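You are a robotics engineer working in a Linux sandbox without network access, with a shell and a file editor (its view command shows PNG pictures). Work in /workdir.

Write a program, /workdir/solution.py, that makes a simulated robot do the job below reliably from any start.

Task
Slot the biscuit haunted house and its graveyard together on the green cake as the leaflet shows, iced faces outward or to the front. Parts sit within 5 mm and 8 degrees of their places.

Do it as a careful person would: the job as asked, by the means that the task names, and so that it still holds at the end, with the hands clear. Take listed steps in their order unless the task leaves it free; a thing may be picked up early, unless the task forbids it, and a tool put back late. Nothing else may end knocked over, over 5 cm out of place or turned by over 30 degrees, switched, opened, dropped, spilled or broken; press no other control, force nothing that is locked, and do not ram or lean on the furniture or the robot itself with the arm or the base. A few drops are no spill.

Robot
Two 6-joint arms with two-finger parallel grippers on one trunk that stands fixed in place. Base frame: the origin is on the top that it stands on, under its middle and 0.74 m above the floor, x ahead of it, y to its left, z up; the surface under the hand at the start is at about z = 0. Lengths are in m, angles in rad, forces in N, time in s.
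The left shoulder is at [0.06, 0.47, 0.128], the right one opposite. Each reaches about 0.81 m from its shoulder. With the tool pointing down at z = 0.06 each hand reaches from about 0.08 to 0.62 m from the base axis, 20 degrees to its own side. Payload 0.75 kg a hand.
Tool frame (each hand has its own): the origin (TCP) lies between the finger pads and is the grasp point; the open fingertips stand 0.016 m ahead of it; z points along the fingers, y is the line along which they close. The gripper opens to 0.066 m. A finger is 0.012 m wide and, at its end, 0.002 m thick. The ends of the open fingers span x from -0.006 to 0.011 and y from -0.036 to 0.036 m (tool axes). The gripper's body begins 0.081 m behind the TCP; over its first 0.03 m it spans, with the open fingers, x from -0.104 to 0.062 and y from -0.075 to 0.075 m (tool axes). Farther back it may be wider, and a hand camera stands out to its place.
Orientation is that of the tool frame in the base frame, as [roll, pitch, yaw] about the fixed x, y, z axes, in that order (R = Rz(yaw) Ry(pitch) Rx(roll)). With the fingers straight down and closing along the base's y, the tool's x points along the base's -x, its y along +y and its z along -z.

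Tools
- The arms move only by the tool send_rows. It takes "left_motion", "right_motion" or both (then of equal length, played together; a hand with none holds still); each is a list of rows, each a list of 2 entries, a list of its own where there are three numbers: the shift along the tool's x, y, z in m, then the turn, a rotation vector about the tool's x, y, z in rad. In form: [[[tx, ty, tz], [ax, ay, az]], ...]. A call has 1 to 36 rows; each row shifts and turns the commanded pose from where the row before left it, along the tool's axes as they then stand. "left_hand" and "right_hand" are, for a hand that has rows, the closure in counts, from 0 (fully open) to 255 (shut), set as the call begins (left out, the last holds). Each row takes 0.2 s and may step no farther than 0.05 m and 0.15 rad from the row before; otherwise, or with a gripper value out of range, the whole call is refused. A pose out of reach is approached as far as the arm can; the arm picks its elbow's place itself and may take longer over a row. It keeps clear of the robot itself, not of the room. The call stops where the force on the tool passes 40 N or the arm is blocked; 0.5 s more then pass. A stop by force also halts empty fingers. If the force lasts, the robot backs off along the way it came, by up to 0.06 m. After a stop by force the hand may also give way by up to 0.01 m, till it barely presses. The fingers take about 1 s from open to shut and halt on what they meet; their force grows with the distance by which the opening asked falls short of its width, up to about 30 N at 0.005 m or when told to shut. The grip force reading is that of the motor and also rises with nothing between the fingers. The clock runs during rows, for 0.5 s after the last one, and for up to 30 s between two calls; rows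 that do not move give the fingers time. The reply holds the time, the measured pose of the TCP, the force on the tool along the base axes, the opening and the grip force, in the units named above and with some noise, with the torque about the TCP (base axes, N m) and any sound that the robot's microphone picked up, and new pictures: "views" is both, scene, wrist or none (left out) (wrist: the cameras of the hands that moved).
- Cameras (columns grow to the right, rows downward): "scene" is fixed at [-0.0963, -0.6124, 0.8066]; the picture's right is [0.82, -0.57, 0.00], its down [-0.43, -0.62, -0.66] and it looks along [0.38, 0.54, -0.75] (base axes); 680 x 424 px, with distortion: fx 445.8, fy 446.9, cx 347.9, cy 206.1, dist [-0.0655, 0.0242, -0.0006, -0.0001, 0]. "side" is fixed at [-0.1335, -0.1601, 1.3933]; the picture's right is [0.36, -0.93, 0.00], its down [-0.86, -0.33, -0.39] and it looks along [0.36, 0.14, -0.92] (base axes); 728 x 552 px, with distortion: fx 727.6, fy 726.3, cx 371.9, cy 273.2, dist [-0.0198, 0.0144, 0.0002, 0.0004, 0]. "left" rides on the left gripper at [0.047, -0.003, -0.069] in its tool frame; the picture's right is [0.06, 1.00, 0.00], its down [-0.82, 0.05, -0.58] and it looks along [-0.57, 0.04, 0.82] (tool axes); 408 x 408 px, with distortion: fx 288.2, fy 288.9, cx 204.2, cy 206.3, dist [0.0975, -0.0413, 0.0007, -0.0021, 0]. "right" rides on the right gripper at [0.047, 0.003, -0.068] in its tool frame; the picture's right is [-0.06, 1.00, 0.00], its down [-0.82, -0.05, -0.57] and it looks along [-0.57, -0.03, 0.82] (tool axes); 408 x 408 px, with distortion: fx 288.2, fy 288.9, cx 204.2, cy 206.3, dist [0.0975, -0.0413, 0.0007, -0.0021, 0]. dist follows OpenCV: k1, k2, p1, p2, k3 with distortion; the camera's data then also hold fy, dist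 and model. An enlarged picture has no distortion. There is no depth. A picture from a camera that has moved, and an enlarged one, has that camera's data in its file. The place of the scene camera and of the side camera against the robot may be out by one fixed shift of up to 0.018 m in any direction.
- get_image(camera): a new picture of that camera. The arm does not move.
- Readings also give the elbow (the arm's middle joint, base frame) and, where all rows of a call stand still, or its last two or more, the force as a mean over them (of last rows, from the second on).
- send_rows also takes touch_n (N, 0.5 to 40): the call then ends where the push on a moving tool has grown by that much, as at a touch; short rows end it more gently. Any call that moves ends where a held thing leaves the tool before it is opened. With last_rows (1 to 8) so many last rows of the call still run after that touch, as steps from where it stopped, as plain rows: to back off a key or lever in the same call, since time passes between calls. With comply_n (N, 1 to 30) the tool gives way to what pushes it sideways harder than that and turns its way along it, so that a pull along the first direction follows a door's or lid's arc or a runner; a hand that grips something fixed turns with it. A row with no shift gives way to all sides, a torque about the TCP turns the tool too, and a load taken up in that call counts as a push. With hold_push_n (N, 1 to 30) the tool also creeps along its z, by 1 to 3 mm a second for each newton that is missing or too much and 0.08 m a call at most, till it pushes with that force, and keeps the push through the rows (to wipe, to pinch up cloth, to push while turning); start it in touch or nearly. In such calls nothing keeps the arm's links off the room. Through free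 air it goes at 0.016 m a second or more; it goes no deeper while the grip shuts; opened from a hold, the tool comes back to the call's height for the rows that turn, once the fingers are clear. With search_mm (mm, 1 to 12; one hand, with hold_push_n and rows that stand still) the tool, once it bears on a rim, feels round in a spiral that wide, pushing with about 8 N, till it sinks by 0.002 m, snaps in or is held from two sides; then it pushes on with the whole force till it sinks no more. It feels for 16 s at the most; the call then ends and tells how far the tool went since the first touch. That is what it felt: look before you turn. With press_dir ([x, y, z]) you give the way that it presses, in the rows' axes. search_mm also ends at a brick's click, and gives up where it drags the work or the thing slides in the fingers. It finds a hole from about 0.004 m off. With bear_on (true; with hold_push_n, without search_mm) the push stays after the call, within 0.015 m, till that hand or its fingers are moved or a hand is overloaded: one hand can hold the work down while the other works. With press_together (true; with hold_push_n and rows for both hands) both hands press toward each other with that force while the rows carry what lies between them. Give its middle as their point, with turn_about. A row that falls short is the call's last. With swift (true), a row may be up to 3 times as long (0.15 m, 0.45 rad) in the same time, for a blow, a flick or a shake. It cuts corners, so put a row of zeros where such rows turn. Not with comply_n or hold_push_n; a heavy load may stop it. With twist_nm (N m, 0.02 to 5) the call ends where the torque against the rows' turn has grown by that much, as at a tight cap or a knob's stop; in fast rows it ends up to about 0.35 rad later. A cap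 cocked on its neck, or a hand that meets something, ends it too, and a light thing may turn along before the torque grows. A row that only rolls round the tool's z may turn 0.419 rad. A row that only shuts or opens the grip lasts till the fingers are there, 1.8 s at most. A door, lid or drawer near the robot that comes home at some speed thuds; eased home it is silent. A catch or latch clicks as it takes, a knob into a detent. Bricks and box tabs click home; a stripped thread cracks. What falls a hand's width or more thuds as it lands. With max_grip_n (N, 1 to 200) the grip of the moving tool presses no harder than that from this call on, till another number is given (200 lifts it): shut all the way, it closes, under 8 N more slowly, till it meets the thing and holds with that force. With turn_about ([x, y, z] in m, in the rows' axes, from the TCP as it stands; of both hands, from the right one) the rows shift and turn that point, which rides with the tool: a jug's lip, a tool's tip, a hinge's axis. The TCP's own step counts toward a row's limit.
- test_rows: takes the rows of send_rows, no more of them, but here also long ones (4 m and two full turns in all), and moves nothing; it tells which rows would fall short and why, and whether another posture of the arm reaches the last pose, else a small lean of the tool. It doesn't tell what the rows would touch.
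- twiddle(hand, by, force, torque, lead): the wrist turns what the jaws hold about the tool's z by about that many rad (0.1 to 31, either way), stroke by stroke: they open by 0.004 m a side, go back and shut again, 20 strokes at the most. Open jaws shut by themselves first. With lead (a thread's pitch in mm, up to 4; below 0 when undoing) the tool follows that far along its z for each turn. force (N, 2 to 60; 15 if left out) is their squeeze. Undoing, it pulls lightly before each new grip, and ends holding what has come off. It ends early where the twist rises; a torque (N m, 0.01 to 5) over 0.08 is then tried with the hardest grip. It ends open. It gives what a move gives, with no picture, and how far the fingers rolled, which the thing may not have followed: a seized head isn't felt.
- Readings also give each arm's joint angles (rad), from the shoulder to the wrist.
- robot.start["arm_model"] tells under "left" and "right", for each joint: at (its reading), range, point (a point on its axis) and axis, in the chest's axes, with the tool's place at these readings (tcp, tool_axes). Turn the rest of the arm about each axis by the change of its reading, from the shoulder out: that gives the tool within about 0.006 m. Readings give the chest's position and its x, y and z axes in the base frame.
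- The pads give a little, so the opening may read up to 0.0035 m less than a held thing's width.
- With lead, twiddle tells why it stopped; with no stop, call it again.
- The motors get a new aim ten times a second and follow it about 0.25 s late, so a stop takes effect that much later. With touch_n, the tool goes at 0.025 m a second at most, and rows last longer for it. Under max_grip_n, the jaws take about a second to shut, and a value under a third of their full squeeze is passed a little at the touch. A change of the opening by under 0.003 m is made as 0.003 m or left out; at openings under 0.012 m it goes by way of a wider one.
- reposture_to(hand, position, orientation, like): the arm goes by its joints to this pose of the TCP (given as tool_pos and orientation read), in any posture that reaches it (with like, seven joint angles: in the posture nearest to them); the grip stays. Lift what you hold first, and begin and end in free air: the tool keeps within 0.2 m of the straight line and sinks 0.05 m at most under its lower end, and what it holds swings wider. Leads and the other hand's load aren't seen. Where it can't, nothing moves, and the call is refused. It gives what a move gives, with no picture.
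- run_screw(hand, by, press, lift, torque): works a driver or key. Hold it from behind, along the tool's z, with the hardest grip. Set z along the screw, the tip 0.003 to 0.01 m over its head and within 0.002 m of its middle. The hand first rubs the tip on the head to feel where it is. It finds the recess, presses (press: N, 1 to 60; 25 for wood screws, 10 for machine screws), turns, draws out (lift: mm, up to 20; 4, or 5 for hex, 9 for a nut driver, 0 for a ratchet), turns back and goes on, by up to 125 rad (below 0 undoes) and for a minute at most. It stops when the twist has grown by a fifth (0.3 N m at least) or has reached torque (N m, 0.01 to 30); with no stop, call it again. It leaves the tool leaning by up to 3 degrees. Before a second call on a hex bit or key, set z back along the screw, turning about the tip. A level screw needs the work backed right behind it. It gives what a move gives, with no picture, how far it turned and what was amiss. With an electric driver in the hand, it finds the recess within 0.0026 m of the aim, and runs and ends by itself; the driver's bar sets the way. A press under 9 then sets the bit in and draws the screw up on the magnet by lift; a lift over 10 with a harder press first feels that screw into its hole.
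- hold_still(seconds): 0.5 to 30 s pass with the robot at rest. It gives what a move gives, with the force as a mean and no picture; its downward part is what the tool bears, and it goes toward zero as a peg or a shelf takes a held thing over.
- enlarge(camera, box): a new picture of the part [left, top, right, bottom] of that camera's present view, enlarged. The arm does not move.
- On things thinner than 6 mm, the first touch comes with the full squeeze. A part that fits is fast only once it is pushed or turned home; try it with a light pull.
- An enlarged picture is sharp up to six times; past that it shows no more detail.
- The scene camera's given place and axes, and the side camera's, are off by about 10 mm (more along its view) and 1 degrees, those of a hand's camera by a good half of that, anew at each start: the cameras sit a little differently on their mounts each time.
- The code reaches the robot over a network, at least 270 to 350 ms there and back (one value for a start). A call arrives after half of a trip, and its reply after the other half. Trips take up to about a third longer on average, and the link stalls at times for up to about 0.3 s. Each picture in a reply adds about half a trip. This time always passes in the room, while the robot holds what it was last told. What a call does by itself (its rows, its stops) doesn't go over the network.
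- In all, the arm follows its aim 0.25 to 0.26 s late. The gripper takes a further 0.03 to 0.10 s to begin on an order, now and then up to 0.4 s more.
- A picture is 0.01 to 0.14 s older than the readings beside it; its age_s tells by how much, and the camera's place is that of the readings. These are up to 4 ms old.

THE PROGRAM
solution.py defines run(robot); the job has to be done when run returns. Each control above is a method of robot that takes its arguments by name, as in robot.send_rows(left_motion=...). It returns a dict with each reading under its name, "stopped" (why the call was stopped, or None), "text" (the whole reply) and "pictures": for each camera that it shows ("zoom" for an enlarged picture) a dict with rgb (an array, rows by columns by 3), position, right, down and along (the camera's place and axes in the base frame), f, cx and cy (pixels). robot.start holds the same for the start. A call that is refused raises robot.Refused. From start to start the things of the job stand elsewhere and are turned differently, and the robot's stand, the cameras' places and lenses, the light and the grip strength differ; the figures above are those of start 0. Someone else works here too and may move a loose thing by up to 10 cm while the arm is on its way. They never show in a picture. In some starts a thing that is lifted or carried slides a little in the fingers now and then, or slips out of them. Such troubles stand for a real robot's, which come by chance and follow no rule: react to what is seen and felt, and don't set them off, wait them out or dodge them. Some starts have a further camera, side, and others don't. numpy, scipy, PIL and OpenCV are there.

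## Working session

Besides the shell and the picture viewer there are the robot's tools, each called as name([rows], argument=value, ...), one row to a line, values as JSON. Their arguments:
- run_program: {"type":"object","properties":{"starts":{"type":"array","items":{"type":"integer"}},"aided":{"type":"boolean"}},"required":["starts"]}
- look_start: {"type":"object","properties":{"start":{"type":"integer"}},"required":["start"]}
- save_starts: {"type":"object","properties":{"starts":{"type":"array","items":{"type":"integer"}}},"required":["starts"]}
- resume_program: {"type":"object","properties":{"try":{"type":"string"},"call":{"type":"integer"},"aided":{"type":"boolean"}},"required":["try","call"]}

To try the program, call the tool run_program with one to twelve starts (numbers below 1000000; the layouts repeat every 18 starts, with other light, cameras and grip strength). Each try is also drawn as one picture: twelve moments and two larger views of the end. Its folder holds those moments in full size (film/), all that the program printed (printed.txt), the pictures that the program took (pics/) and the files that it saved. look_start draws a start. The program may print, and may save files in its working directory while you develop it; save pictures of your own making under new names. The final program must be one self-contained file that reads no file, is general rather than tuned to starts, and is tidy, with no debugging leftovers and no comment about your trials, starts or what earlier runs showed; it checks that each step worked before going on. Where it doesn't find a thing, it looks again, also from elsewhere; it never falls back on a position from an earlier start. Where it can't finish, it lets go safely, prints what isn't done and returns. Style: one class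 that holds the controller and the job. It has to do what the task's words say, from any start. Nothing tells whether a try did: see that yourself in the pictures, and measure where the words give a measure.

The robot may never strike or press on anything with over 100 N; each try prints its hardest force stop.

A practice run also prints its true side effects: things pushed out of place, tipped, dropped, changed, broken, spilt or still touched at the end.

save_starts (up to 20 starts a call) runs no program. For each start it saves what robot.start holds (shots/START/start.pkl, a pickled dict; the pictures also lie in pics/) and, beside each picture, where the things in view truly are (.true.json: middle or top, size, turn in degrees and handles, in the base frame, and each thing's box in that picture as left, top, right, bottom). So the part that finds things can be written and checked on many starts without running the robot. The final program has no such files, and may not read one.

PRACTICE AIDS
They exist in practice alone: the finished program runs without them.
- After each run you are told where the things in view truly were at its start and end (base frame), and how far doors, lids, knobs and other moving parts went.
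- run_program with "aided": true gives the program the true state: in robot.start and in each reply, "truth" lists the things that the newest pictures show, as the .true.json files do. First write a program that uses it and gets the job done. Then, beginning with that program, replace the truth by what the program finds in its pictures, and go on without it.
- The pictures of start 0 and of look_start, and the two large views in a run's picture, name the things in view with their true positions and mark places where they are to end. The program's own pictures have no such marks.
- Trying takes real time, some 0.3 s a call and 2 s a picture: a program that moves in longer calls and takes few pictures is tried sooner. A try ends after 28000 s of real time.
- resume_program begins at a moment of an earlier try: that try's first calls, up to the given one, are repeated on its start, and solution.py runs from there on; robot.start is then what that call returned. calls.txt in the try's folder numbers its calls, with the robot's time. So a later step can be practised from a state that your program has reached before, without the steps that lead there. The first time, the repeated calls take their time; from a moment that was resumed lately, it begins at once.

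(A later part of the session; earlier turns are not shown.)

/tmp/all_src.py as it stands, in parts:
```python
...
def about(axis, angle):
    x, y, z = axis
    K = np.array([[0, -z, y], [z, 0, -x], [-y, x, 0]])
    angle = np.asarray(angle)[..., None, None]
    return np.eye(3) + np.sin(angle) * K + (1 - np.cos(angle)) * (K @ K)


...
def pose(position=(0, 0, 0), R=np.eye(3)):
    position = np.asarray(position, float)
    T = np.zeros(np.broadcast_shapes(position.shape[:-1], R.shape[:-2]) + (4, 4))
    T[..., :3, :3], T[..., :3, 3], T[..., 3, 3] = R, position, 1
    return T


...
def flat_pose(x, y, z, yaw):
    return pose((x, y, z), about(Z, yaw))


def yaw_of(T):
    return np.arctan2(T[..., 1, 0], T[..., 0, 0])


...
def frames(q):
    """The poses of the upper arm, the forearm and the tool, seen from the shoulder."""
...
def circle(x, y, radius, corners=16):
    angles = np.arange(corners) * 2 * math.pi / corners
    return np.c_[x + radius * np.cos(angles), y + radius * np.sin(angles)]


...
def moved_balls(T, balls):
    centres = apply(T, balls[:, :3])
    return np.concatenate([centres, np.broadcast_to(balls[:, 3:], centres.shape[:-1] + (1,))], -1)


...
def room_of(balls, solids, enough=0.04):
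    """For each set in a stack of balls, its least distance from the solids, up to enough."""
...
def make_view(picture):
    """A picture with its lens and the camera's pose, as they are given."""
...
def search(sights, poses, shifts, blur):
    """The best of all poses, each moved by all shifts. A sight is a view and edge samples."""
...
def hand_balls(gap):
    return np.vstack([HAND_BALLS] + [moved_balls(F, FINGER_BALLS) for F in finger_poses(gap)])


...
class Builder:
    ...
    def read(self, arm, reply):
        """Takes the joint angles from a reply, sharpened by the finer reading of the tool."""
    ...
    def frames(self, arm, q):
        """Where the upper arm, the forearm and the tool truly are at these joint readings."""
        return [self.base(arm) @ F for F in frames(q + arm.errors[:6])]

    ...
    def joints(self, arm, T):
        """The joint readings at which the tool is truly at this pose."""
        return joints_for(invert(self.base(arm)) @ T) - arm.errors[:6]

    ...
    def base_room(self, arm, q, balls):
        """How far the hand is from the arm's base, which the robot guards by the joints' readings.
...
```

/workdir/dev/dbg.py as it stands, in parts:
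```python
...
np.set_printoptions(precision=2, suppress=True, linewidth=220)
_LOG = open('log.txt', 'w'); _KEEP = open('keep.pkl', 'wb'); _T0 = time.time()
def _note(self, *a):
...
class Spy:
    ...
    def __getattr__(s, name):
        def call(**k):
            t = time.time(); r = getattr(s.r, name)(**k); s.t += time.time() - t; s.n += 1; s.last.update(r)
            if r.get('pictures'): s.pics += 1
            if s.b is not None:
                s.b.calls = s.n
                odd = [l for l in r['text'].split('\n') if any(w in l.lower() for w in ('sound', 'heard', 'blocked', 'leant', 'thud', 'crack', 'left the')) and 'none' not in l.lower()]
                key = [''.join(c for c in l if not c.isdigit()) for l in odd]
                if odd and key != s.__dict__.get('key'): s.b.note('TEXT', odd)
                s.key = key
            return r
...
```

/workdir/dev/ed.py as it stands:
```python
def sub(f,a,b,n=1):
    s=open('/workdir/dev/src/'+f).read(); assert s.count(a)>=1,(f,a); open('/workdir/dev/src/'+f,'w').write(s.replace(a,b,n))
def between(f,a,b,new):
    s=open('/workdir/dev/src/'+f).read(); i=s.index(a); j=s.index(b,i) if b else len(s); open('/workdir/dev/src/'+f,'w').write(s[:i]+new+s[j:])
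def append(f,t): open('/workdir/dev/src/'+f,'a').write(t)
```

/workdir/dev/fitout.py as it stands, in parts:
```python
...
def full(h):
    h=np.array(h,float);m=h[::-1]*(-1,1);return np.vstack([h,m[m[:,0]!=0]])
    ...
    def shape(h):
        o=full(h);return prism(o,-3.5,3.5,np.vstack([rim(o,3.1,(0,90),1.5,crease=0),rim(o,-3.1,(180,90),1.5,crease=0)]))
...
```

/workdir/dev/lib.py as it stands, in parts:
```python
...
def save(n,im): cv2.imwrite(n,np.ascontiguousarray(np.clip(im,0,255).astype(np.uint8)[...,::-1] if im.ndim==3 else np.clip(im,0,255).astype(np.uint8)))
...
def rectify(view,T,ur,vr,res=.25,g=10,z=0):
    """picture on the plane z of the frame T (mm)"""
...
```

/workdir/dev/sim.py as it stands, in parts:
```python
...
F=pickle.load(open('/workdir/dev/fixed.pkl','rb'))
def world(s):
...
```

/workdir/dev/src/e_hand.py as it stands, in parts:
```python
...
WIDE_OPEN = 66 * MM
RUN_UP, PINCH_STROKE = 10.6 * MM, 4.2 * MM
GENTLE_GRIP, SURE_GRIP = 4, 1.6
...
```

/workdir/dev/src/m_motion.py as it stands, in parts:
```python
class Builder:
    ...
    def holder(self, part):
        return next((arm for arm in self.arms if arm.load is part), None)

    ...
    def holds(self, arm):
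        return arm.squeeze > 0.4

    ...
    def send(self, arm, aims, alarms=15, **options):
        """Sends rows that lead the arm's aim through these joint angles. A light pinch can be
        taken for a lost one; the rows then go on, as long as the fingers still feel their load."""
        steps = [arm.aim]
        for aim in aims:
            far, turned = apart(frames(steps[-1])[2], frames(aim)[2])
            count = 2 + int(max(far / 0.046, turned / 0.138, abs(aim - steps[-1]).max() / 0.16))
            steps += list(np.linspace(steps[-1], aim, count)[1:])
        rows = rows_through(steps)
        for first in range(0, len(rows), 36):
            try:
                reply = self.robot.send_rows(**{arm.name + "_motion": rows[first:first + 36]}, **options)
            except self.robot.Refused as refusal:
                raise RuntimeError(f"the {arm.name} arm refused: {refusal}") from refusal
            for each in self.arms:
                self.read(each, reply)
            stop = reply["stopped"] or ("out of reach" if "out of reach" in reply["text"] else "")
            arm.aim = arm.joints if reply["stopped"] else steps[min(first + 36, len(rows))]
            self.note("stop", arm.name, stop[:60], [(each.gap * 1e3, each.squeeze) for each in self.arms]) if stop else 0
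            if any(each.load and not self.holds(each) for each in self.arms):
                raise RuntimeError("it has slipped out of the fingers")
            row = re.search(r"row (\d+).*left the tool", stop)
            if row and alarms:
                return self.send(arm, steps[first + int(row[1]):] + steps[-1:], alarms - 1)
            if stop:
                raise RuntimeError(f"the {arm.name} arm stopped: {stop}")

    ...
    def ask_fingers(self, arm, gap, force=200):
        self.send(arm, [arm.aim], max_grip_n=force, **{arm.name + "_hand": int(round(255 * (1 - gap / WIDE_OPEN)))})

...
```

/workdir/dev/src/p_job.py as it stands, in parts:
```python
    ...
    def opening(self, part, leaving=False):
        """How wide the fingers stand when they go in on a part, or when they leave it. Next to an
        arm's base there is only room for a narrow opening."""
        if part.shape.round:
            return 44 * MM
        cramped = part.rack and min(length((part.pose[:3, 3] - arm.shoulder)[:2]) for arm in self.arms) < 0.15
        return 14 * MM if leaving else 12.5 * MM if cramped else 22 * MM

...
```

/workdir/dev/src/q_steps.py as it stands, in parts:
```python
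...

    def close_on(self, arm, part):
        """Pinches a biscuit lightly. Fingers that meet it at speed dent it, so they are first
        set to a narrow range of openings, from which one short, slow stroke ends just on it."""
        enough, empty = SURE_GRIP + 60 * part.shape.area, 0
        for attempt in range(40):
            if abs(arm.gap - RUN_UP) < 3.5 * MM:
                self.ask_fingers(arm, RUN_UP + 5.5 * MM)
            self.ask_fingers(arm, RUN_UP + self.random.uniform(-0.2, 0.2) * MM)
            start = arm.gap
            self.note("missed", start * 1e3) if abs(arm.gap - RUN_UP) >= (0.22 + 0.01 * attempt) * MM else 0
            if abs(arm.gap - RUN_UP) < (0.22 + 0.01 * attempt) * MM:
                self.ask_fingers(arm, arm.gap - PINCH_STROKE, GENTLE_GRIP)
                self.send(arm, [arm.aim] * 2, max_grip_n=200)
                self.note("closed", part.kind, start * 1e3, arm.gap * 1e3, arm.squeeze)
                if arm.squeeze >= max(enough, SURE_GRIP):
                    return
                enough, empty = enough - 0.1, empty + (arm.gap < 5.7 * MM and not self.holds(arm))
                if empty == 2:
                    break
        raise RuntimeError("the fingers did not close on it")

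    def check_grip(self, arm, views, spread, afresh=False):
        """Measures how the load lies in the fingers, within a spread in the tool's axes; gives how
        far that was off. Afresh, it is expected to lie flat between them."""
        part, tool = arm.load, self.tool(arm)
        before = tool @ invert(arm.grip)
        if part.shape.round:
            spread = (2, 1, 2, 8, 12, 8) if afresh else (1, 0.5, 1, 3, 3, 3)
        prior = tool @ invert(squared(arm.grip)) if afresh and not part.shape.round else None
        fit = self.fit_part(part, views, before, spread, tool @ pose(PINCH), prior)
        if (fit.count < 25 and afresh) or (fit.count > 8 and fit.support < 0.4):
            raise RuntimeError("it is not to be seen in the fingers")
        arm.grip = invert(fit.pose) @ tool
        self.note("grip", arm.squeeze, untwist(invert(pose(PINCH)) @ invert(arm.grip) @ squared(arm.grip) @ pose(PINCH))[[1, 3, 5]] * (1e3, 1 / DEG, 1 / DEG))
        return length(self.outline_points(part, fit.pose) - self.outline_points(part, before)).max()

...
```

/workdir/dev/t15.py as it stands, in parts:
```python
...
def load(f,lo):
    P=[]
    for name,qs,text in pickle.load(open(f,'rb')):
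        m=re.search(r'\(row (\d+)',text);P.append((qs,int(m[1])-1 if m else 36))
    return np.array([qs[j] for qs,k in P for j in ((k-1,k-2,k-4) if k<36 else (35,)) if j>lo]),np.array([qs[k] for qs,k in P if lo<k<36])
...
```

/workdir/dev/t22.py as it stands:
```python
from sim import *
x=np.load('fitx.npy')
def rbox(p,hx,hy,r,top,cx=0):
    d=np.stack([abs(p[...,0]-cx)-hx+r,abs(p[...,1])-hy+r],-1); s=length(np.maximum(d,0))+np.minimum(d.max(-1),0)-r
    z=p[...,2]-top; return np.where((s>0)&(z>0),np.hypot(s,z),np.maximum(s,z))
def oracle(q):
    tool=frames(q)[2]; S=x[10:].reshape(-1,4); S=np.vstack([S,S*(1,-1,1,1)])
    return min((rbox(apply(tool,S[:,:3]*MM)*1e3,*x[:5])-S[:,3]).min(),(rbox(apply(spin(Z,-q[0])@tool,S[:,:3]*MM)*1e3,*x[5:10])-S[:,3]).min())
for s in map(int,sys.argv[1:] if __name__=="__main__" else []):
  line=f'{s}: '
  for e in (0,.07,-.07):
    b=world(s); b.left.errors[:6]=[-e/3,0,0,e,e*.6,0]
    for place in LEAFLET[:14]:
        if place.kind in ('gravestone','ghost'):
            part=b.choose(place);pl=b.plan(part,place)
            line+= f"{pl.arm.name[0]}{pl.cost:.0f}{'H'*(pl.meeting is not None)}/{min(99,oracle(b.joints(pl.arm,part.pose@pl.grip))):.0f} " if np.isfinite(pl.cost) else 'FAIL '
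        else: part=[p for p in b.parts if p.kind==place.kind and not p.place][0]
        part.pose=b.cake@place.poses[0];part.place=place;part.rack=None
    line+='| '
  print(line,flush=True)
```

run_program(starts=[105,115,108])

```text
start 105: the program ran to its end; ended at 845 s after 510 calls; force stops 0; side effects: none; picture: runs/056_start105/film.png
truly, at the start (base frame, m): gingerbread house front middle [0.407, 0.485, 0.078], turned -87.0 degrees; gingerbread side wall middle [0.254, 0.54, 0.047], turned -87.0 degrees; gingerbread side wall middle [0.26, 0.416, 0.047], turned -87.0 degrees; split tree biscuit middle [0.329, 0.541, 0.057], turned -87.0 degrees; pointed tree biscuit middle [0.335, 0.422, 0.055], turned -87.0 degrees; ghost biscuit middle [0.192, 0.382, 0.041], turned -87.0 degrees; gravestone biscuit middle [0.182, 0.57, 0.035], turned -87.0 degrees; gravestone biscuit middle [0.186, 0.508, 0.035], turned -87.0 degrees; gravestone biscuit middle [0.189, 0.446, 0.035], turned -87.0 degrees; plain gingerbread gable middle [0.462, -0.208, 0.078], turned -92.0 degrees; bat biscuit middle [0.298, -0.202, 0.041], turned -92.0 degrees; roof biscuit middle [0.352, -0.204, 0.053], turned -92.0 degrees; roof biscuit middle [0.407, -0.206, 0.053], turned -92.0 degrees; sugar pumpkin middle [0.069, -0.161, 0.023], turned 105.0 degrees; fence biscuit middle [0.246, -0.114, 0.032], turned -92.0 degrees; fence biscuit middle [0.242, -0.207, 0.032], turned -92.0 degrees
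truly, at the end (base frame, m): gingerbread house front middle [0.407, 0.485, 0.078], turned -87.0 degrees; gingerbread side wall middle [0.254, 0.54, 0.047], turned -87.0 degrees; gingerbread side wall middle [0.26, 0.416, 0.047], turned -87.0 degrees; split tree biscuit middle [0.329, 0.541, 0.057], turned -87.0 degrees; pointed tree biscuit middle [0.335, 0.422, 0.055], turned -87.0 degrees; ghost biscuit middle [0.192, 0.382, 0.041], turned -87.0 degrees; gravestone biscuit middle [0.182, 0.57, 0.035], turned -87.0 degrees; gravestone biscuit middle [0.186, 0.508, 0.035], turned -87.0 degrees; gravestone biscuit middle [0.189, 0.446, 0.035], turned -87.0 degrees; plain gingerbread gable middle [0.462, -0.208, 0.078], turned -92.0 degrees; bat biscuit middle [0.298, -0.202, 0.041], turned -92.0 degrees; roof biscuit middle [0.352, -0.204, 0.053], turned -92.0 degrees; roof biscuit middle [0.407, -0.206, 0.053], turned -92.0 degrees; sugar pumpkin middle [0.069, -0.161, 0.023], turned 105.0 degrees; fence biscuit middle [0.246, -0.114, 0.032], turned -92.0 degrees; fence biscuit middle [0.242, -0.207, 0.032], turned -92.0 degrees

start 115: the program ran to its end; ended at 779 s after 510 calls; force stops 0; side effects: none; picture: runs/056_start115/film.png
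truly, at the start (base frame, m): gingerbread house front middle [0.427, 0.371, 0.078], turned -84.0 degrees; gingerbread side wall middle [0.272, 0.417, 0.047], turned -84.0 degrees; gingerbread side wall middle [0.284, 0.294, 0.047], turned -84.0 degrees; split tree biscuit middle [0.347, 0.423, 0.057], turned -84.0 degrees; pointed tree biscuit middle [0.359, 0.303, 0.055], turned -84.0 degrees; ghost biscuit middle [0.218, 0.257, 0.041], turned -84.0 degrees; gravestone biscuit middle [0.199, 0.444, 0.035], turned -84.0 degrees; gravestone biscuit middle [0.205, 0.382, 0.035], turned -84.0 degrees; gravestone biscuit middle [0.211, 0.321, 0.035], turned -84.0 degrees; plain gingerbread gable middle [0.515, -0.356, 0.078], turned -91.0 degrees; bat biscuit middle [0.35, -0.353, 0.041], turned -91.0 degrees; roof biscuit middle [0.405, -0.354, 0.053], turned -91.0 degrees; roof biscuit middle [0.46, -0.355, 0.053], turned -91.0 degrees; sugar pumpkin middle [0.052, -0.099, 0.023], turned 41.0 degrees; fence biscuit middle [0.297, -0.267, 0.032], turned -91.0 degrees; fence biscuit middle [0.295, -0.36, 0.032], turned -91.0 degrees
truly, at the end (base frame, m): gingerbread house front middle [0.427, 0.371, 0.078], turned -84.0 degrees; gingerbread side wall middle [0.272, 0.417, 0.047], turned -84.0 degrees; gingerbread side wall middle [0.284, 0.294, 0.047], turned -84.0 degrees; split tree biscuit middle [0.347, 0.423, 0.057], turned -84.0 degrees; pointed tree biscuit middle [0.359, 0.303, 0.055], turned -84.0 degrees; ghost biscuit middle [0.218, 0.257, 0.041], turned -84.0 degrees; gravestone biscuit middle [0.199, 0.444, 0.035], turned -84.0 degrees; gravestone biscuit middle [0.205, 0.382, 0.035], turned -84.0 degrees; gravestone biscuit middle [0.211, 0.321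, 0.035], turned -84.0 degrees; plain gingerbread gable middle [0.515, -0.356, 0.078], turned -91.0 degrees; bat biscuit middle [0.35, -0.353, 0.041], turned -91.0 degrees; roof biscuit middle [0.405, -0.354, 0.053], turned -91.0 degrees; roof biscuit middle [0.46, -0.355, 0.053], turned -91.0 degrees; sugar pumpkin middle [0.052, -0.099, 0.023], turned 41.0 degrees; fence biscuit middle [0.297, -0.267, 0.032], turned -91.0 degrees; fence biscuit middle [0.295, -0.36, 0.032], turned -91.0 degrees

start 108: the program ran to its end; ended at 761 s after 510 calls; force stops 0; side effects: none; picture: runs/056_start108/film.png
truly, at the start (base frame, m): gingerbread house front middle [0.432, 0.345, 0.078], turned -91.0 degrees; gingerbread side wall middle [0.283, 0.41, 0.047], turned -91.0 degrees; gingerbread side wall middle [0.281, 0.286, 0.047], turned -91.0 degrees; split tree biscuit middle [0.358, 0.406, 0.057], turned -91.0 degrees; pointed tree biscuit middle [0.356, 0.286, 0.055], turned -91.0 degrees; ghost biscuit middle [0.21, 0.257, 0.041], turned -91.0 degrees; gravestone biscuit middle [0.214, 0.445, 0.035], turned -91.0 degrees; gravestone biscuit middle [0.213, 0.383, 0.035], turned -91.0 degrees; gravestone biscuit middle [0.212, 0.321, 0.035], turned -91.0 degrees; plain gingerbread gable middle [0.45, -0.32, 0.078], turned -90.0 degrees; bat biscuit middle [0.285, -0.32, 0.041], turned -90.0 degrees; roof biscuit middle [0.34, -0.32, 0.053], turned -90.0 degrees; roof biscuit middle [0.395, -0.32, 0.053], turned -90.0 degrees; sugar pumpkin middle [0.304, -0.503, 0.023], turned -19.0 degrees; fence biscuit middle [0.23, -0.235, 0.032], turned -90.0 degrees; fence biscuit middle [0.23, -0.328, 0.032], turned -90.0 degrees
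truly, at the end (base frame, m): gingerbread house front middle [0.432, 0.345, 0.078], turned -91.0 degrees; gingerbread side wall middle [0.283, 0.41, 0.047], turned -91.0 degrees; gingerbread side wall middle [0.281, 0.286, 0.047], turned -91.0 degrees; split tree biscuit middle [0.358, 0.406, 0.057], turned -91.0 degrees; pointed tree biscuit middle [0.356, 0.286, 0.055], turned -91.0 degrees; ghost biscuit middle [0.21, 0.257, 0.041], turned -91.0 degrees; gravestone biscuit middle [0.214, 0.445, 0.035], turned -91.0 degrees; gravestone biscuit middle [0.213, 0.383, 0.035], turned -91.0 degrees; gravestone biscuit middle [0.212, 0.321, 0.035], turned -91.0 degrees; plain gingerbread gable middle [0.45, -0.32, 0.078], turned -90.0 degrees; bat biscuit middle [0.285, -0.32, 0.041], turned -90.0 degrees; roof biscuit middle [0.34, -0.32, 0.053], turned -90.0 degrees; roof biscuit middle [0.395, -0.32, 0.053], turned -90.0 degrees; sugar pumpkin middle [0.304, -0.503, 0.023], turned -19.0 degrees; fence biscuit middle [0.23, -0.235, 0.032], turned -90.0 degrees; fence biscuit middle [0.23, -0.328, 0.032], turned -90.0 degrees
```

```bash
cd /workdir/dev; cat > t26.py <<'EOF'
import pickle,numpy as np,cv2
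def panel(x,y,xr,yr,title,col=None):
    im=np.full((330,400,3),255,np.uint8)
    f=lambda a,b:(int(30+(a-xr[0])/(xr[1]-xr[0])*360),int(310-(b-yr[0])/(yr[1]-yr[0])*290))
    for k in range(int(np.ceil(xr[0])),int(xr[1])+1): cv2.line(im,f(k,yr[0]),f(k,yr[1]),(225,225,225));cv2.putText(im,str(k),(f(k,0)[0]-4,325),0,.35,(0,0,0))
    for k in range(int(np.ceil(yr[0])),int(yr[1])+1): cv2.line(im,f(xr[0],k),f(xr[1],k),(225,225,225));cv2.putText(im,str(k),(5,f(0,k)[1]+3),0,.35,(0,0,0))
    for i,(a,b) in enumerate(zip(x,y)): cv2.circle(im,f(a,b),2,(200,0,0) if col is None else col[i],-1)
    cv2.putText(im,title,(35,14),0,.45,(0,0,0));return im
rows=[]
C={4:(200,0,0),1:(0,160,0),7:(0,160,255),200:(0,0,220)}
for s in (105,115,108):
    o=pickle.load(open(f'../runs/056_start{s}/grip.pkl','rb'));R=[]
    for a,b in zip(o,o[1:]):
        for h in (0,1): R.append((b[0],b[1],a[3][h],66*(1-b[2][h]/255),b[3][h],b[4]-a[4]))
    g=lambda t:np.array([r[1:] for r in R if r[0]==t]).T
    f,st,ask,end,dt=g('run');p1=panel(st-ask,end-ask,(0,15),(-2,2),f'{s} run: asked travel vs end-ask');p2=panel(ask,end,(9,14),(8,15),'run: ask vs end')
    f,st,ask,end,dt=g('stroke');p3=panel(st-ask,st-end,(2,9),(0,10),'stroke asked vs made',[C[k] for k in f]);p4=panel(ask,end,(4,11),(3,12),'stroke ask vs end',[C[k] for k in f])
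    rows.append(np.hstack([p1,p2,p3,p4]))
cv2.imwrite('/tmp/a.png',np.vstack(rows))
EOF
python t26.py
```

```text
(no output)
```

View /tmp/a.png

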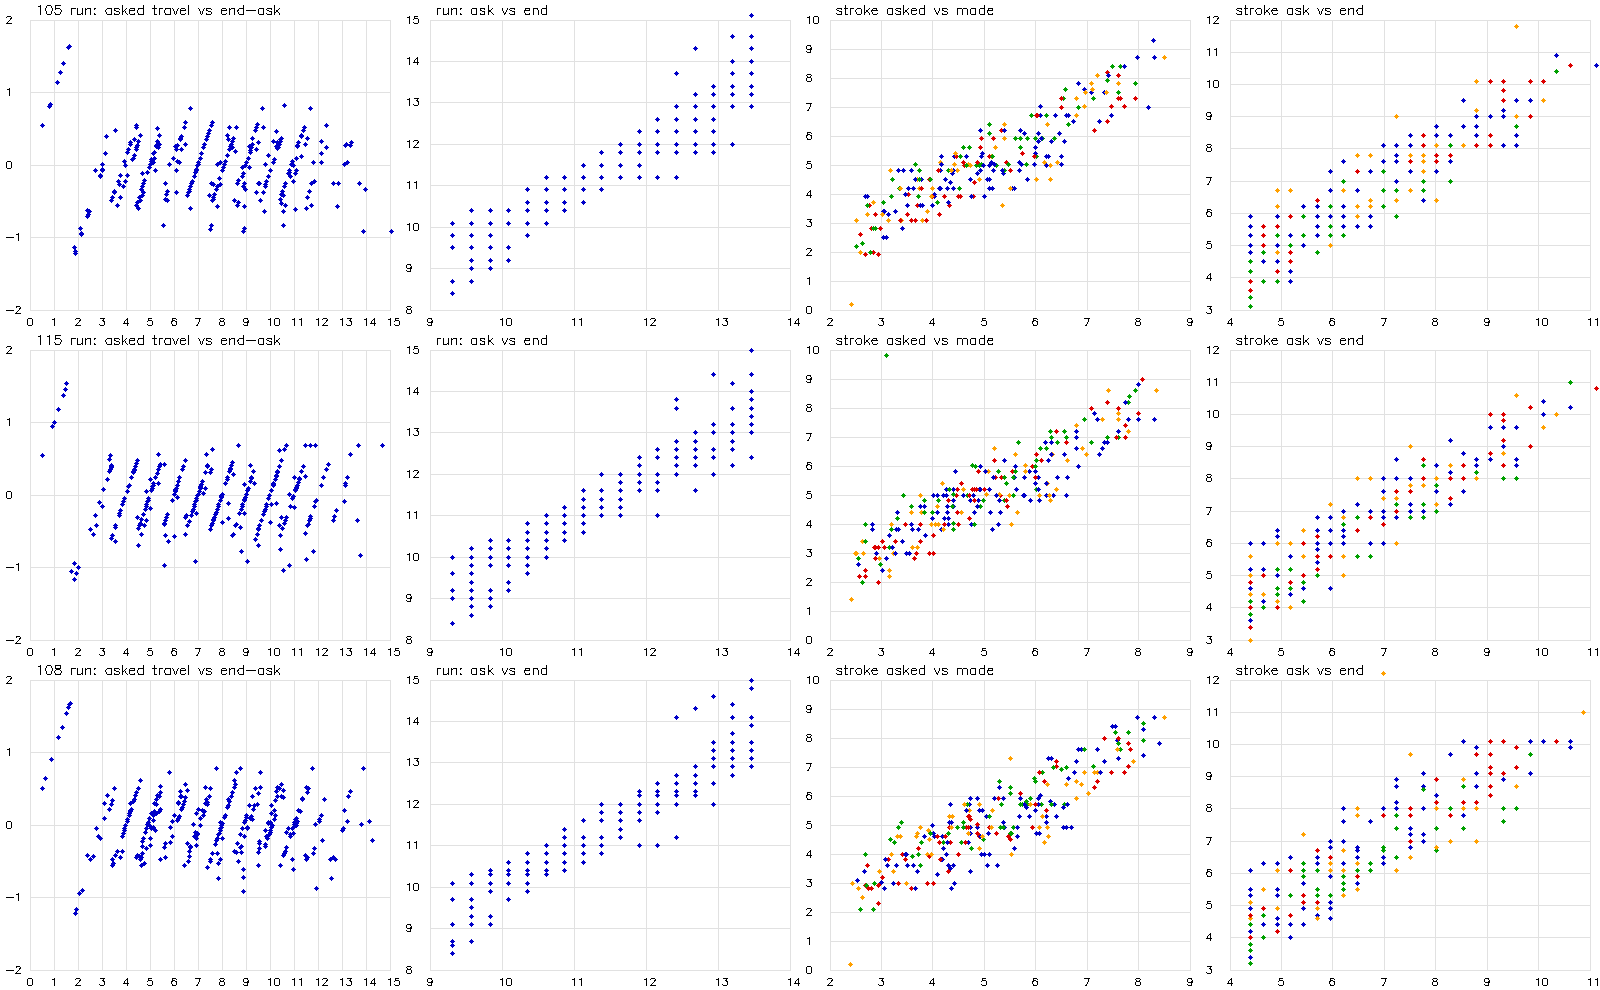

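```bash
cd /workdir/dev; cat > t27.py <<'EOF'
exec(open('t26.py').read().split('rows=[]')[0])
rows=[]
for s in (105,115,108):
    o=pickle.load(open(f'../runs/056_start{s}/grip.pkl','rb'));R=[]
    for a,b in zip(o,o[1:]):
        for h in (0,1): R.append((b[0],b[1],a[3][h],66*(1-b[2][h]/255),b[3][h],b[4]-a[4]))
    g=lambda t:np.array([r[1:] for r in R if r[0]==t]).T
    f,st,ask,end,dt=g('via');p1=panel(ask,end,(13,25),(13,25),f'{s} via: ask vs end');p2=panel(st,end,(3,12),(13,25),'via: start vs end')
    f,st,ask,end,dt=g('run');p3=panel(st,end,(13,25),(8,15),'run start vs end')
    f,st,ask,end,dt=g('stroke');k=(f<=7)&(abs(st-ask-4.3)<.7);p4=panel(st[k],end[k],(8,15),(3,11),'stroke 3.6-5: start vs end',[(int(255-180*(d-3.6)),0,int(180*(d-3.6))) for d in (st-ask)[k]])
    rows.append(np.hstack([p1,p2,p3,p4]))
cv2.imwrite('/tmp/a.png',np.vstack(rows))
EOF
python t27.py
```

```text
(no output)
```

View /tmp/a.png

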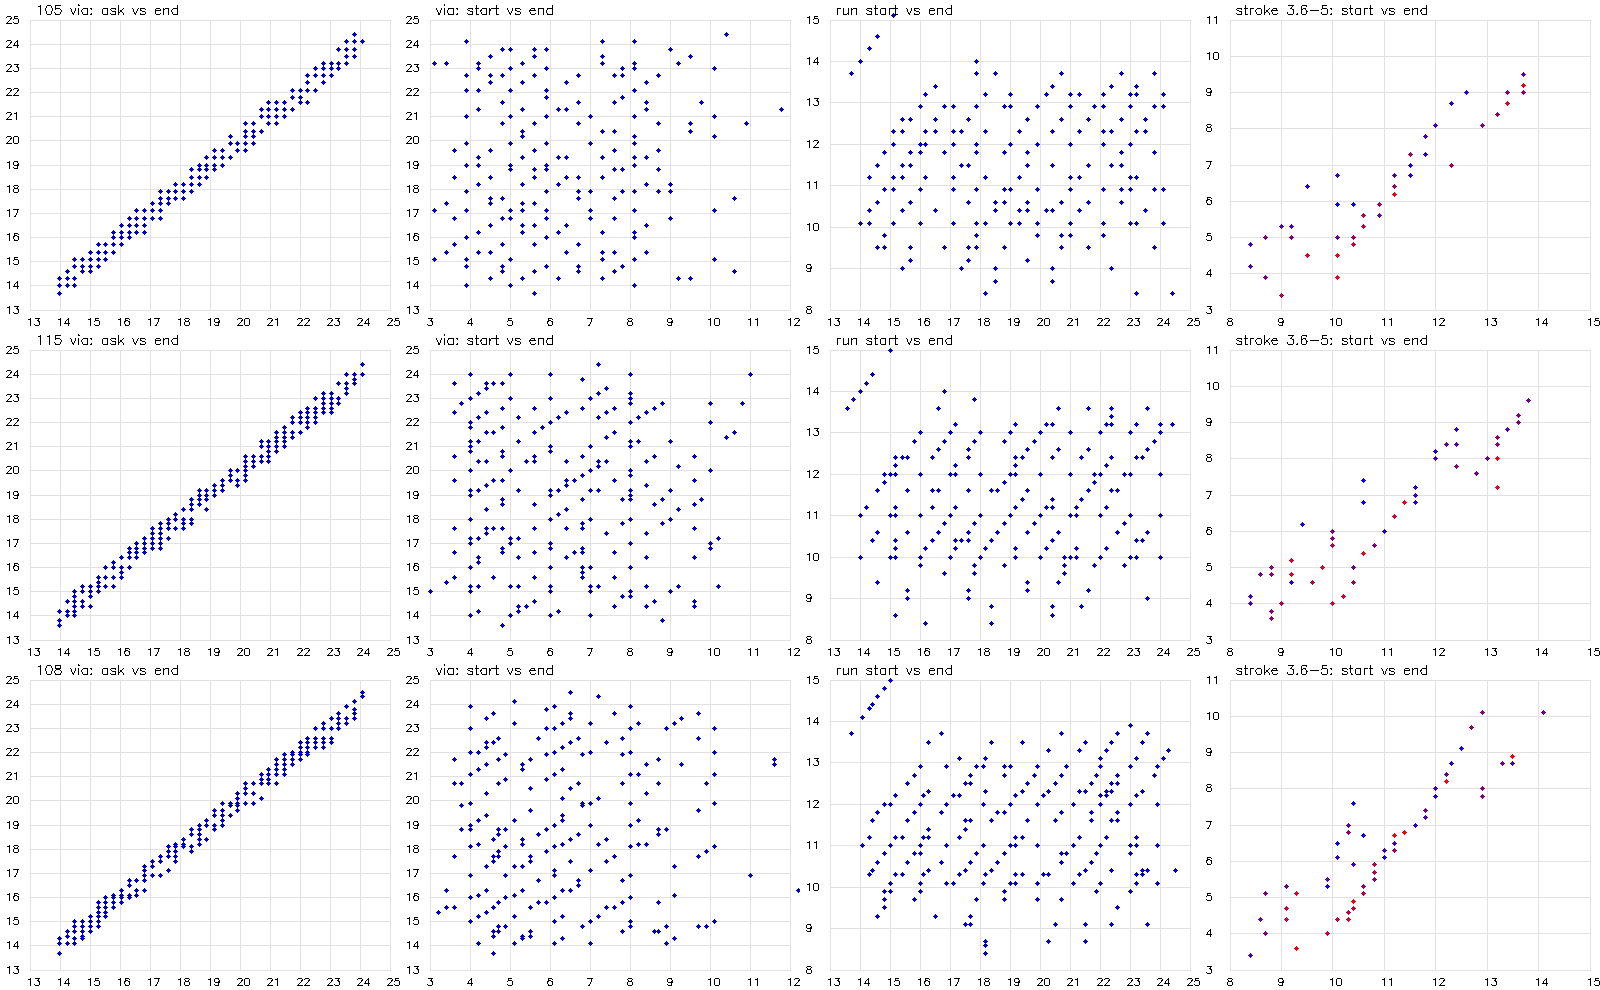

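```bash
cd /workdir/dev; cat > /tmp/e.py <<'EOF'
from ed import *
between('src/q_steps.py','    def close_on(self, arm, part):','    def check_grip(','''    def close_on(self, arm, part):
        """Pinches a biscuit lightly. Fingers that meet it at speed dent it, so they are first
        set to a narrow range of openings, from which one short, slow stroke ends just on it.
        They close by whole millimetres, and reach that range from whole millimetres above it."""
        enough, empty = SURE_GRIP + 60 * part.shape.area, 0
        for attempt in range(30):
            if attempt or arm.gap < RUN_UP + 3.5 * MM:
                self.ask_fingers(arm, RUN_UP + self.random.choice((4, 5)) * MM + self.random.uniform(-0.3, 0.3) * MM)
            self.ask_fingers(arm, RUN_UP)
            start = arm.gap
            self.note("missed", start * 1e3) if not -0.27 * MM < arm.gap - RUN_UP < (0.24 + 0.01 * attempt) * MM else 0
            if -0.27 * MM < arm.gap - RUN_UP < (0.24 + 0.01 * attempt) * MM:
                self.ask_fingers(arm, arm.gap - PINCH_STROKE, GENTLE_GRIP)
                self.send(arm, [arm.aim] * 2, max_grip_n=200)
                self.note("closed", part.kind, start * 1e3, arm.gap * 1e3, arm.squeeze)
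                giver = self.holder(part)
                if arm.squeeze >= max(enough, SURE_GRIP) or (giver and giver.squeeze < min(arm.squeeze, 1)):
                    return
                enough, empty = enough - 0.2, empty + (arm.gap < 5.7 * MM and not self.holds(arm))
                if empty == 2:
                    break
        raise RuntimeError("the fingers did not close on it")

''')
sub('src/e_hand.py','RUN_UP, PINCH_STROKE = 10.6 * MM, 4.2 * MM','RUN_UP, PINCH_STROKE = 10.5 * MM, 4.3 * MM')
sub('src/m_motion.py','''            if any(each.load and not self.holds(each) for each in self.arms):
''','''            if any(each.load for each in self.arms) and not any(map(self.holds, self.arms)):
''')
sub('src/p_job.py','12.5 * MM if cramped else 22 * MM','12.5 * MM if cramped else RUN_UP + 11 * MM')
sub('dbg.py',"            if r.get('pictures'): s.pics += 1\n","""            if r.get('pictures'): s.pics += 1
            if name == 'send_rows':
                a = 'left' if 'left_motion' in k else 'right'
                print(s.n, a[0], len(k[a + '_motion']), k.get(a + '_hand', '-'), *['%.1f/%.1f' % (r[x + '_finger_gap'] * 1e3, r[x + '_grasp_force']) for x in ('left', 'right')], *np.delete(r[a + '_joint angles'], 2), r[a + '_force'], file=_RD, flush=True)
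""")
sub('dbg.py',"_T0 = time.time()","_T0 = time.time(); _RD = open('read.txt', 'w')")
EOF
cat ed.py; PYTHONPATH=. python /tmp/e.py; grep -n "840 TEXT\|843 TEXT" -B3 ../runs/055_start108/log.txt | cut -c1-200; sed -n '838,845p;866,869p' ../runs/055_start108/calls.txt | tr '\n' ';'; grep -h "leant" ../runs/0[3-5]*/log.txt | grep -v "^$" | sed 's/^[0-9]* //; s/[0-9]* N.*//' | sort | uniq -c; grep -l "leant" ../runs/0[3-5]*/log.txt
```

```text
def sub(f,a,b,n=1):
    s=open('/workdir/dev/src/'+f).read(); assert s.count(a)>=1,(f,a); open('/workdir/dev/src/'+f,'w').write(s.replace(a,b,n))
def between(f,a,b,new):
    s=open('/workdir/dev/src/'+f).read(); i=s.index(a); j=s.index(b,i) if b else len(s); open('/workdir/dev/src/'+f,'w').write(s[:i]+new+s[j:])
def append(f,t): open('/workdir/dev/src/'+f,'a').write(t)
600-837 choose [[7.7, 8.0, 6.9], [11.4, 0.6, 0.5], [0.2, 0.2, 0.2]]
601-837 plan gravestone 6.769 left  [ 3.25 53.63  0.  ] [ 0.14 -0.99  0.  ]
602-838 travel left [[207, 320, 100]]
603:840 TEXT ['the left upper arm leant on something, up to 15 N']
604-841 rack left 0.87 111 [ 0.68 -1.46  0.    0.    0.    0.6 ]
605-841 fit gravestone [np.float64(0.89)] 44 [-1.14  0.04 -0.13  0.28  1.29  0.07]
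606-842 settled left 0 [ -1.37  -0.97   0.22  -8.97  -0.44 -14.4 ]
607:843 TEXT ['the left upper arm leant on something, up to 23 N']
838 1637.3 s send_rows;839 1637.6 s test_rows;840 1643.8 s send_rows;841 1644.1 s get_image;842 1644.6 s test_rows;843 1646.9 s send_rows;844 1648.5 s send_rows;845 1649.7 s send_rows;866 1673.8 s test_rows;867 1676.6 s send_rows;868 1678.8 s send_rows;869 1679.2 s test_rows;    197 TEXT ['the left upper arm leant on something, up to 
../runs/035_start0/log.txt
../runs/050_start97/log.txt
../runs/055_start108/log.txtTraceback (most recent call last):
  File "/tmp/e.py", line 2, in <module>
    between('src/q_steps.py','    def close_on(self, arm, part):','    def check_grip(','''    def close_on(self, arm, part):
    ~~~~~~~^^^^^^^^^^^^^^^^^^^^^^^^^^^^^^^^^^^^^^^^^^^^^^^^^^^^^^^^^^^^^^^^^^^^^^^^^^^^^^^^^^^^^^^^^^^^^^^^^^^^^^^^^^^^^^^^^^
            """Pinches a biscuit lightly. Fingers that meet it at speed dent it, so they are first
            ^^^^^^^^^^^^^^^^^^^^^^^^^^^^^^^^^^^^^^^^^^^^^^^^^^^^^^^^^^^^^^^^^^^^^^^^^^^^^^^^^^^^^^
    ...<20 lines>...
    
    
    ''')
    ^^^^
  File "/workdir/dev/ed.py", line 4, in between
    s=open('/workdir/dev/src/'+f).read(); i=s.index(a); j=s.index(b,i) if b else len(s); open('/workdir/dev/src/'+f,'w').write(s[:i]+new+s[j:])
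      ~~~~^^^^^^^^^^^^^^^^^^^^^^^
FileNotFoundError: [Errno 2] No such file or directory: '/workdir/dev/src/src/q_steps.py'
```

View /workdir/start0/pics/000_side.png

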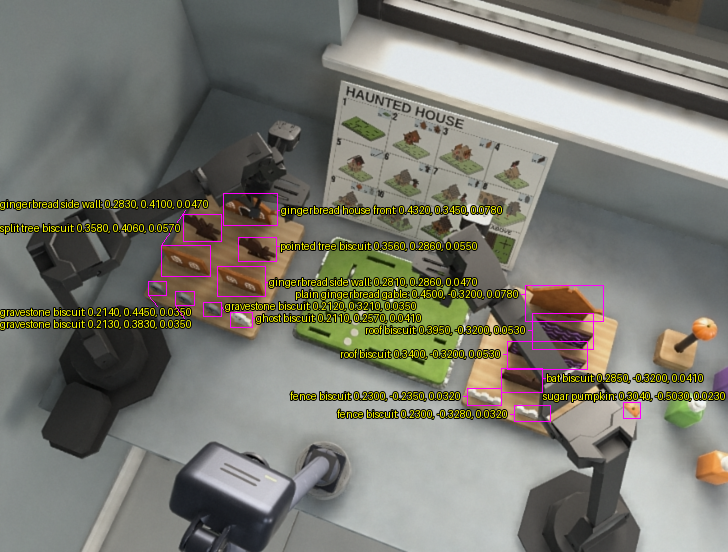

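```bash
cd /workdir/dev; sed -i "s#'src/#'#; s#sub('dbg.py'#sub('../dbg.py'#" /tmp/e.py; PYTHONPATH=. python /tmp/e.py; cat sim.py; grep -n "leant" -B4 ../runs/050_start97/log.txt | grep "leant\|travel left\|plan" | cut -c1-130 | head -24; grep "errors" ../runs/055_start108/log.txt | cut -c1-200 | tail -2;  grep "errors" ../runs/050_start97/log.txt | cut -c1-200 | tail -2
```

```text
"""offline planning harness: perfect arms, true poses"""
from lib import *
src=''.join(open(f).read() for f in sorted(glob.glob('/workdir/dev/src/[m-y]*.py')))
VERB=[0]
Builder.note=lambda self,*a: print('   ',*[round(float(x),3) if isinstance(x,(float,np.floating)) else x for x in a]) if VERB[0] else None
Builder.keep=lambda *a:None
F=pickle.load(open('/workdir/dev/fixed.pkl','rb'))
def world(s):
    st=pickle.load(open(f'/workdir/shots/{s}/start.pkl','rb'))
    b=Builder(Record(start=st))
    th={(t['name'],tuple(t['centre'])):t for c in('side','scene') for t in json.load(open(f'/workdir/shots/{s}/pics/000_{c}.true.json'))['things']}.values()
    T=F[s,'side'][1]; b.scene=b.cake=flat_pose(T[0,3],T[1,3],CAKE_TOP,0)
    for side,ref in (('left','gingerbread house front'),('right','plain gingerbread gable')):
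        r=[t for t in th if t['name']==ref][0]; b.racks[side]=flat_pose(*r['centre'][:2],0,(r['yaw']+90)*DEG)
    for p in b.parts:
        if p.rack: p.pose=b.racks[p.rack]@p.seat
        else:
            t=[t for t in th if 'pump' in t['name']][0]; p.pose=flat_pose(*t['centre'][:2],0,0)@UPRIGHT
            if t['tilt']: p.pose=pose((*t['centre'][:2],.0145))@spin(Z,90*DEG)@UPRIGHT@spin(X,t['tilt']*DEG)@pose(-p.shape.centre)
    return b
582:783 TEXT ['the left upper arm leant on something, up to 10 N']
583-783 travel left [[219, 373, 149], [283, -29, 273], [312, -67, 127]]
584:785 TEXT ['the left upper arm leant on something, up to 9 N']
115 errors [-14.33   3.02  -4.32  36.71  25.04 -25.2   -0.8   -6.17 -14.01  -4.72  -3.68  -2.7   -0.19  -1.15  -0.8    2.58  -0.9 ] [375.51  44.75  21.48] -0.21 [0.25 1.34 0.58 0.4  3.53 0.46 0.33 0.4
152 errors [ -4.79  -1.18   0.8   -3.21  35.91   9.69   1.83  -5.37 -10.74   4.18   2.96   2.03   0.2    1.41  -0.    -0.66   0.68] [375.32  44.36  21.91] -0.232 [0.43 0.47 0.7  1.24 0.66 0.63 0.87 0.
117 errors [-10.57   2.64  -1.85  38.47   5.9  -31.32   4.49  -0.82  -9.44  -3.61   8.21   5.3    0.01  -0.31   0.25   2.09  -1.12] [380.35  47.11  22.07] 0.129 [0.99 0.25 0.34 0.46 0.57 0.57 0.34 0.2
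152 errors [  8.3   -9.74  -8.85 -11.6  -11.58  68.34  -0.76  -1.32   2.07   1.67  -0.99   0.13   0.     1.25  -0.55   1.26  15.59] [381.64  47.14  21.92] 0.313 [0.23 0.37 0.63 0.52 0.21 0.55 0.54 0.2
```

```bash
cd /workdir/dev; cat > t28.py <<'EOF'
from sim import *
b=world(0);arm=b.left;print(arm.shoulder,b.cake[:3,3]);arm.errors[:6]=np.array([-10,2,-2,20,30,0])*1e-3
wall=[(ROOM[1][0],b.scene@ROOM[1][1])]
for p in ((207,320,100),(207,320,73),(207,320,123),(219,373,149)):
  for a in (-8,0,8):
    T=pose(np.array(p)*MM,about(X,a*DEG)@about(Z,90*DEG)@about(Y,np.pi));q=b.joints(arm,T)
    up,fo,_=b.frames(arm,q[None]);B=np.hstack([moved_balls(up,UPPER_BALLS),moved_balls(fo,FOREARM_BALLS)])
    print(p,a,q,room_of(B,wall,.2)*1e3,(B[0,:,1]+B[0,:,3]).max().round(3))
st=pickle.load(open('/workdir/shots/0/start.pkl','rb'))
v=make_view(st['pictures']['side']);T=F[0,'side'][1];print(T[:3,3])
im=rectify(v,flat_pose(T[0,3],T[1,3],T[2,3]-CAKE_TOP,yaw_of(T)),(-600,400),(200,700),1,50);save('/tmp/a.png',im)
EOF
python t28.py; sed -n 570,584p ../runs/050_start97/log.txt | cut -c1-130 | grep -v "true up\|fit\|grip"
```

```text
[0.06 0.47 0.13] [0.38 0.04 0.02]
(207, 320, 100) -8 [-0.68 -0.47  2.47 -0.14  1.02 -2.21] [-1.48] 0.555
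(207, 320, 100) 0 [-0.79 -0.4   2.41 -0.02  1.1  -2.37] [10.52] 0.545
(207, 320, 100) 8 [-0.87 -0.32  2.36  0.07  1.19 -2.49] [25.52] 0.529
(207, 320, 73) -8 [-0.68 -0.41  2.53 -0.15  0.91 -2.19] [10.52] 0.545
(207, 320, 73) 0 [-0.79 -0.35  2.47 -0.02  0.99 -2.37] [22.52] 0.533
(207, 320, 73) 8 [-0.87 -0.27  2.41  0.08  1.08 -2.5 ] [38.3] 0.517
(207, 320, 123) -8 [-0.68 -0.5   2.41 -0.14  1.12 -2.22] [-7.48] 0.562
(207, 320, 123) 0 [-0.79 -0.44  2.36 -0.02  1.19 -2.37] [1.52] 0.553
(207, 320, 123) 8 [-0.87 -0.36  2.3   0.07  1.28 -2.48] [16.52] 0.537
(219, 373, 149) -8 [-0.4  -0.6   2.38 -0.15  1.28 -1.95] [-1.48] 0.555
(219, 373, 149) 0 [-0.54 -0.55  2.35 -0.02  1.32 -2.12] [-7.48] 0.561
(219, 373, 149) 8 [-0.66 -0.49  2.31  0.09  1.38 -2.26] [-4.48] 0.559
[0.38 0.04 0.02]
766 choose [[6.2, 9.0, 7.2], [11.6, 0.6, 0.4], [0.7, 0.2, 0.2]]
766 plan gravestone inf
766 choose [[inf, 6.6, 8.8], [11.5, 0.5, 0.6], [0.6, 0.2, 0.2]]
766 plan gravestone 6.038 left  [ 4.12 51.73  0.  ] [ 0.15 -0.99  0.  ]
767 travel left [[205, 385, 100]]
771 rack left 0.7 159 [-0.34  1.77  0.    0.    0.    9.58]
772 settled left 0 [ -0.64   0.2    0.     6.4    3.99 -11.08]
774 settled left 1 [-0.18 -0.48 -0.21 -5.29 -1.71  0.14]
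778 closed gravestone 10.5 5.9 2.9
781 travel right [[337, -186, 135], [350, -360, 260]]
783 TEXT ['the left upper arm leant on something, up to 10 N']
783 travel left [[219, 373, 149], [283, -29, 273], [312, -67, 127]]
785 TEXT ['the left upper arm leant on something, up to 9 N']
```

View /tmp/a.png

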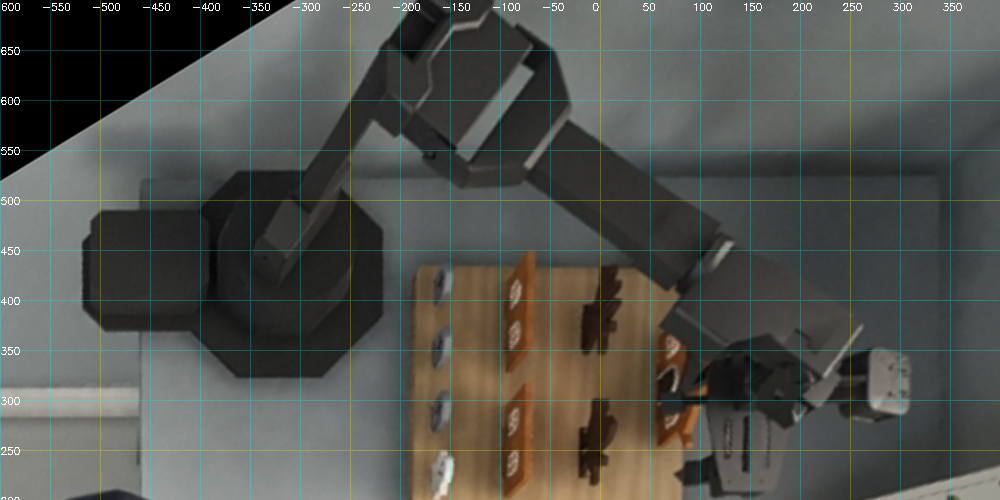

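```bash
cd /workdir/dev; cat > t29.py <<'EOF'
from t22 import *
import re
b=world(0);arm=b.left
for s in (105,106,110,111):
    Q=[np.array(re.search(r'\[(.*?)\]',l)[1].split(),float) for l in open(f'../runs/055_start{s}/log.txt') if ' barred ' in l]
    Q=np.array(Q);T=frames(Q)[2]
    print(s,'oracle',np.array([oracle(q) for q in Q]).round().astype(int)[:16]);print('  model',(b.base_room(arm,Q,hand_balls(.0125))*1e3).round().astype(int)[:16])
    print('  r',(np.hypot(*T[:,:2,3].T)*1e3).round().astype(int)[:16],'z',(T[:,2,3]*1e3).round().astype(int)[:16])
print(x.round())
EOF
python t29.py; cat x14.py | head -40
```

```text
105 oracle [ -6 -10 -11 -10  -6 -11  -7  -9  -6 -10  -9 -12 -10  -5  -3  -5]
  model [ 1 -4 -3 -4  1 -3 -3 -2 -1 -3 -3 -5 -5 -1  2 -1]
  r [136 130 129 131 137 131 130 131 130 134 130 131 134 134 132 133] z [-61 -59 -62 -59 -64 -62 -55 -60 -54 -69 -56 -64 -64 -55 -51 -55]
106 oracle [-6 -4  1 -7  3 -4 -5 -5 -6 -7 -3 -5 -7 -7]
  model [-2  3  4 -2  6  1  4  4  3  0  5  3  1  0]
  r [142 143 139 141 141 143 142 142 142 141 144 142 141 141] z [-74 -78 -50 -79 -53 -76 -77 -72 -68 -71 -75 -70 -79 -66]
110 oracle [-6 -8 -6 -6 -6 -6 -6 -7 -6 -5]
  model [3 1 2 2 2 2 2 2 2 4]
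  r [141 140 141 140 141 141 141 141 141 142] z [-65 -60 -57 -63 -50 -61 -64 -61 -60 -65]
111 oracle [ -9  -6  -9 -12  -8 -12  -9  -5 -12 -13 -10  -5 -10 -13]
  model [-3  0 -2 -4 -2 -4 -2 -1 -5 -6 -2  2 -3 -5]
  r [131 133 131 128 130 128 130 132 126 125 130 135 128 127] z [-65 -63 -67 -68 -66 -68 -67 -61 -67 -70 -68 -65 -66 -67]
[  99.   90.   61.  -48.    2.   26.   50.  -49.    7.    4.    3.   -9.    7.   16.    0.   13.  -25.   27.   19.   28.  -49.   18.   11.   68.  -82.   15.  -14.   77.
  -75.    6.   54.   -1.  -84.   16.  -85.   -0. -101.   33.  -90.  -13.  -69.   -2.  -16.  -26.  -46.   20.]
def run(robot):
    b = make(robot); arm = b.left; res = []
    for gap in (.022, .013, .040):
        b.set_fingers(arm, gap); b.send(arm, [arm.aim] * 5); rng = np.random.default_rng(5); out = []
        while len(out) < 24:
            az, z = rng.uniform(-40, 40) * DEG, rng.uniform(0.06, 0.08)
            a = rng.uniform(-50, 50) * DEG; zz = np.array([math.sin(a), -math.cos(a), 0]); y = rng.choice([-1, 1]) * Z
            R = UPRIGHT[:3, :3] @ np.array([np.cross(y, zz), y, zz]).T
            radii = np.arange(0.17, 0.095, -0.003)
            T = pose(np.c_[arm.shoulder[0] + radii * math.cos(az), arm.shoulder[1] + radii * math.sin(az), z + 0 * radii], R)
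            q = b.joints(arm, T)
            if spare_travel(q[:18]).min() < 0.02: continue
            qs = list(np.linspace(arm.joints, q[0], 11)[:-1]) + list(q)
            text = robot.test_rows(left_motion=rows_through(qs))['text']
            m = re.search(r'\(row (\d+): ([^;]*); short by ([\d.]+)', text)
            out.append(round(1e3 * (radii[max(0, int(m[1]) - 10)] + float(m[3]))) if m else 0)
        print(round(arm.gap * 1e3), out)
```

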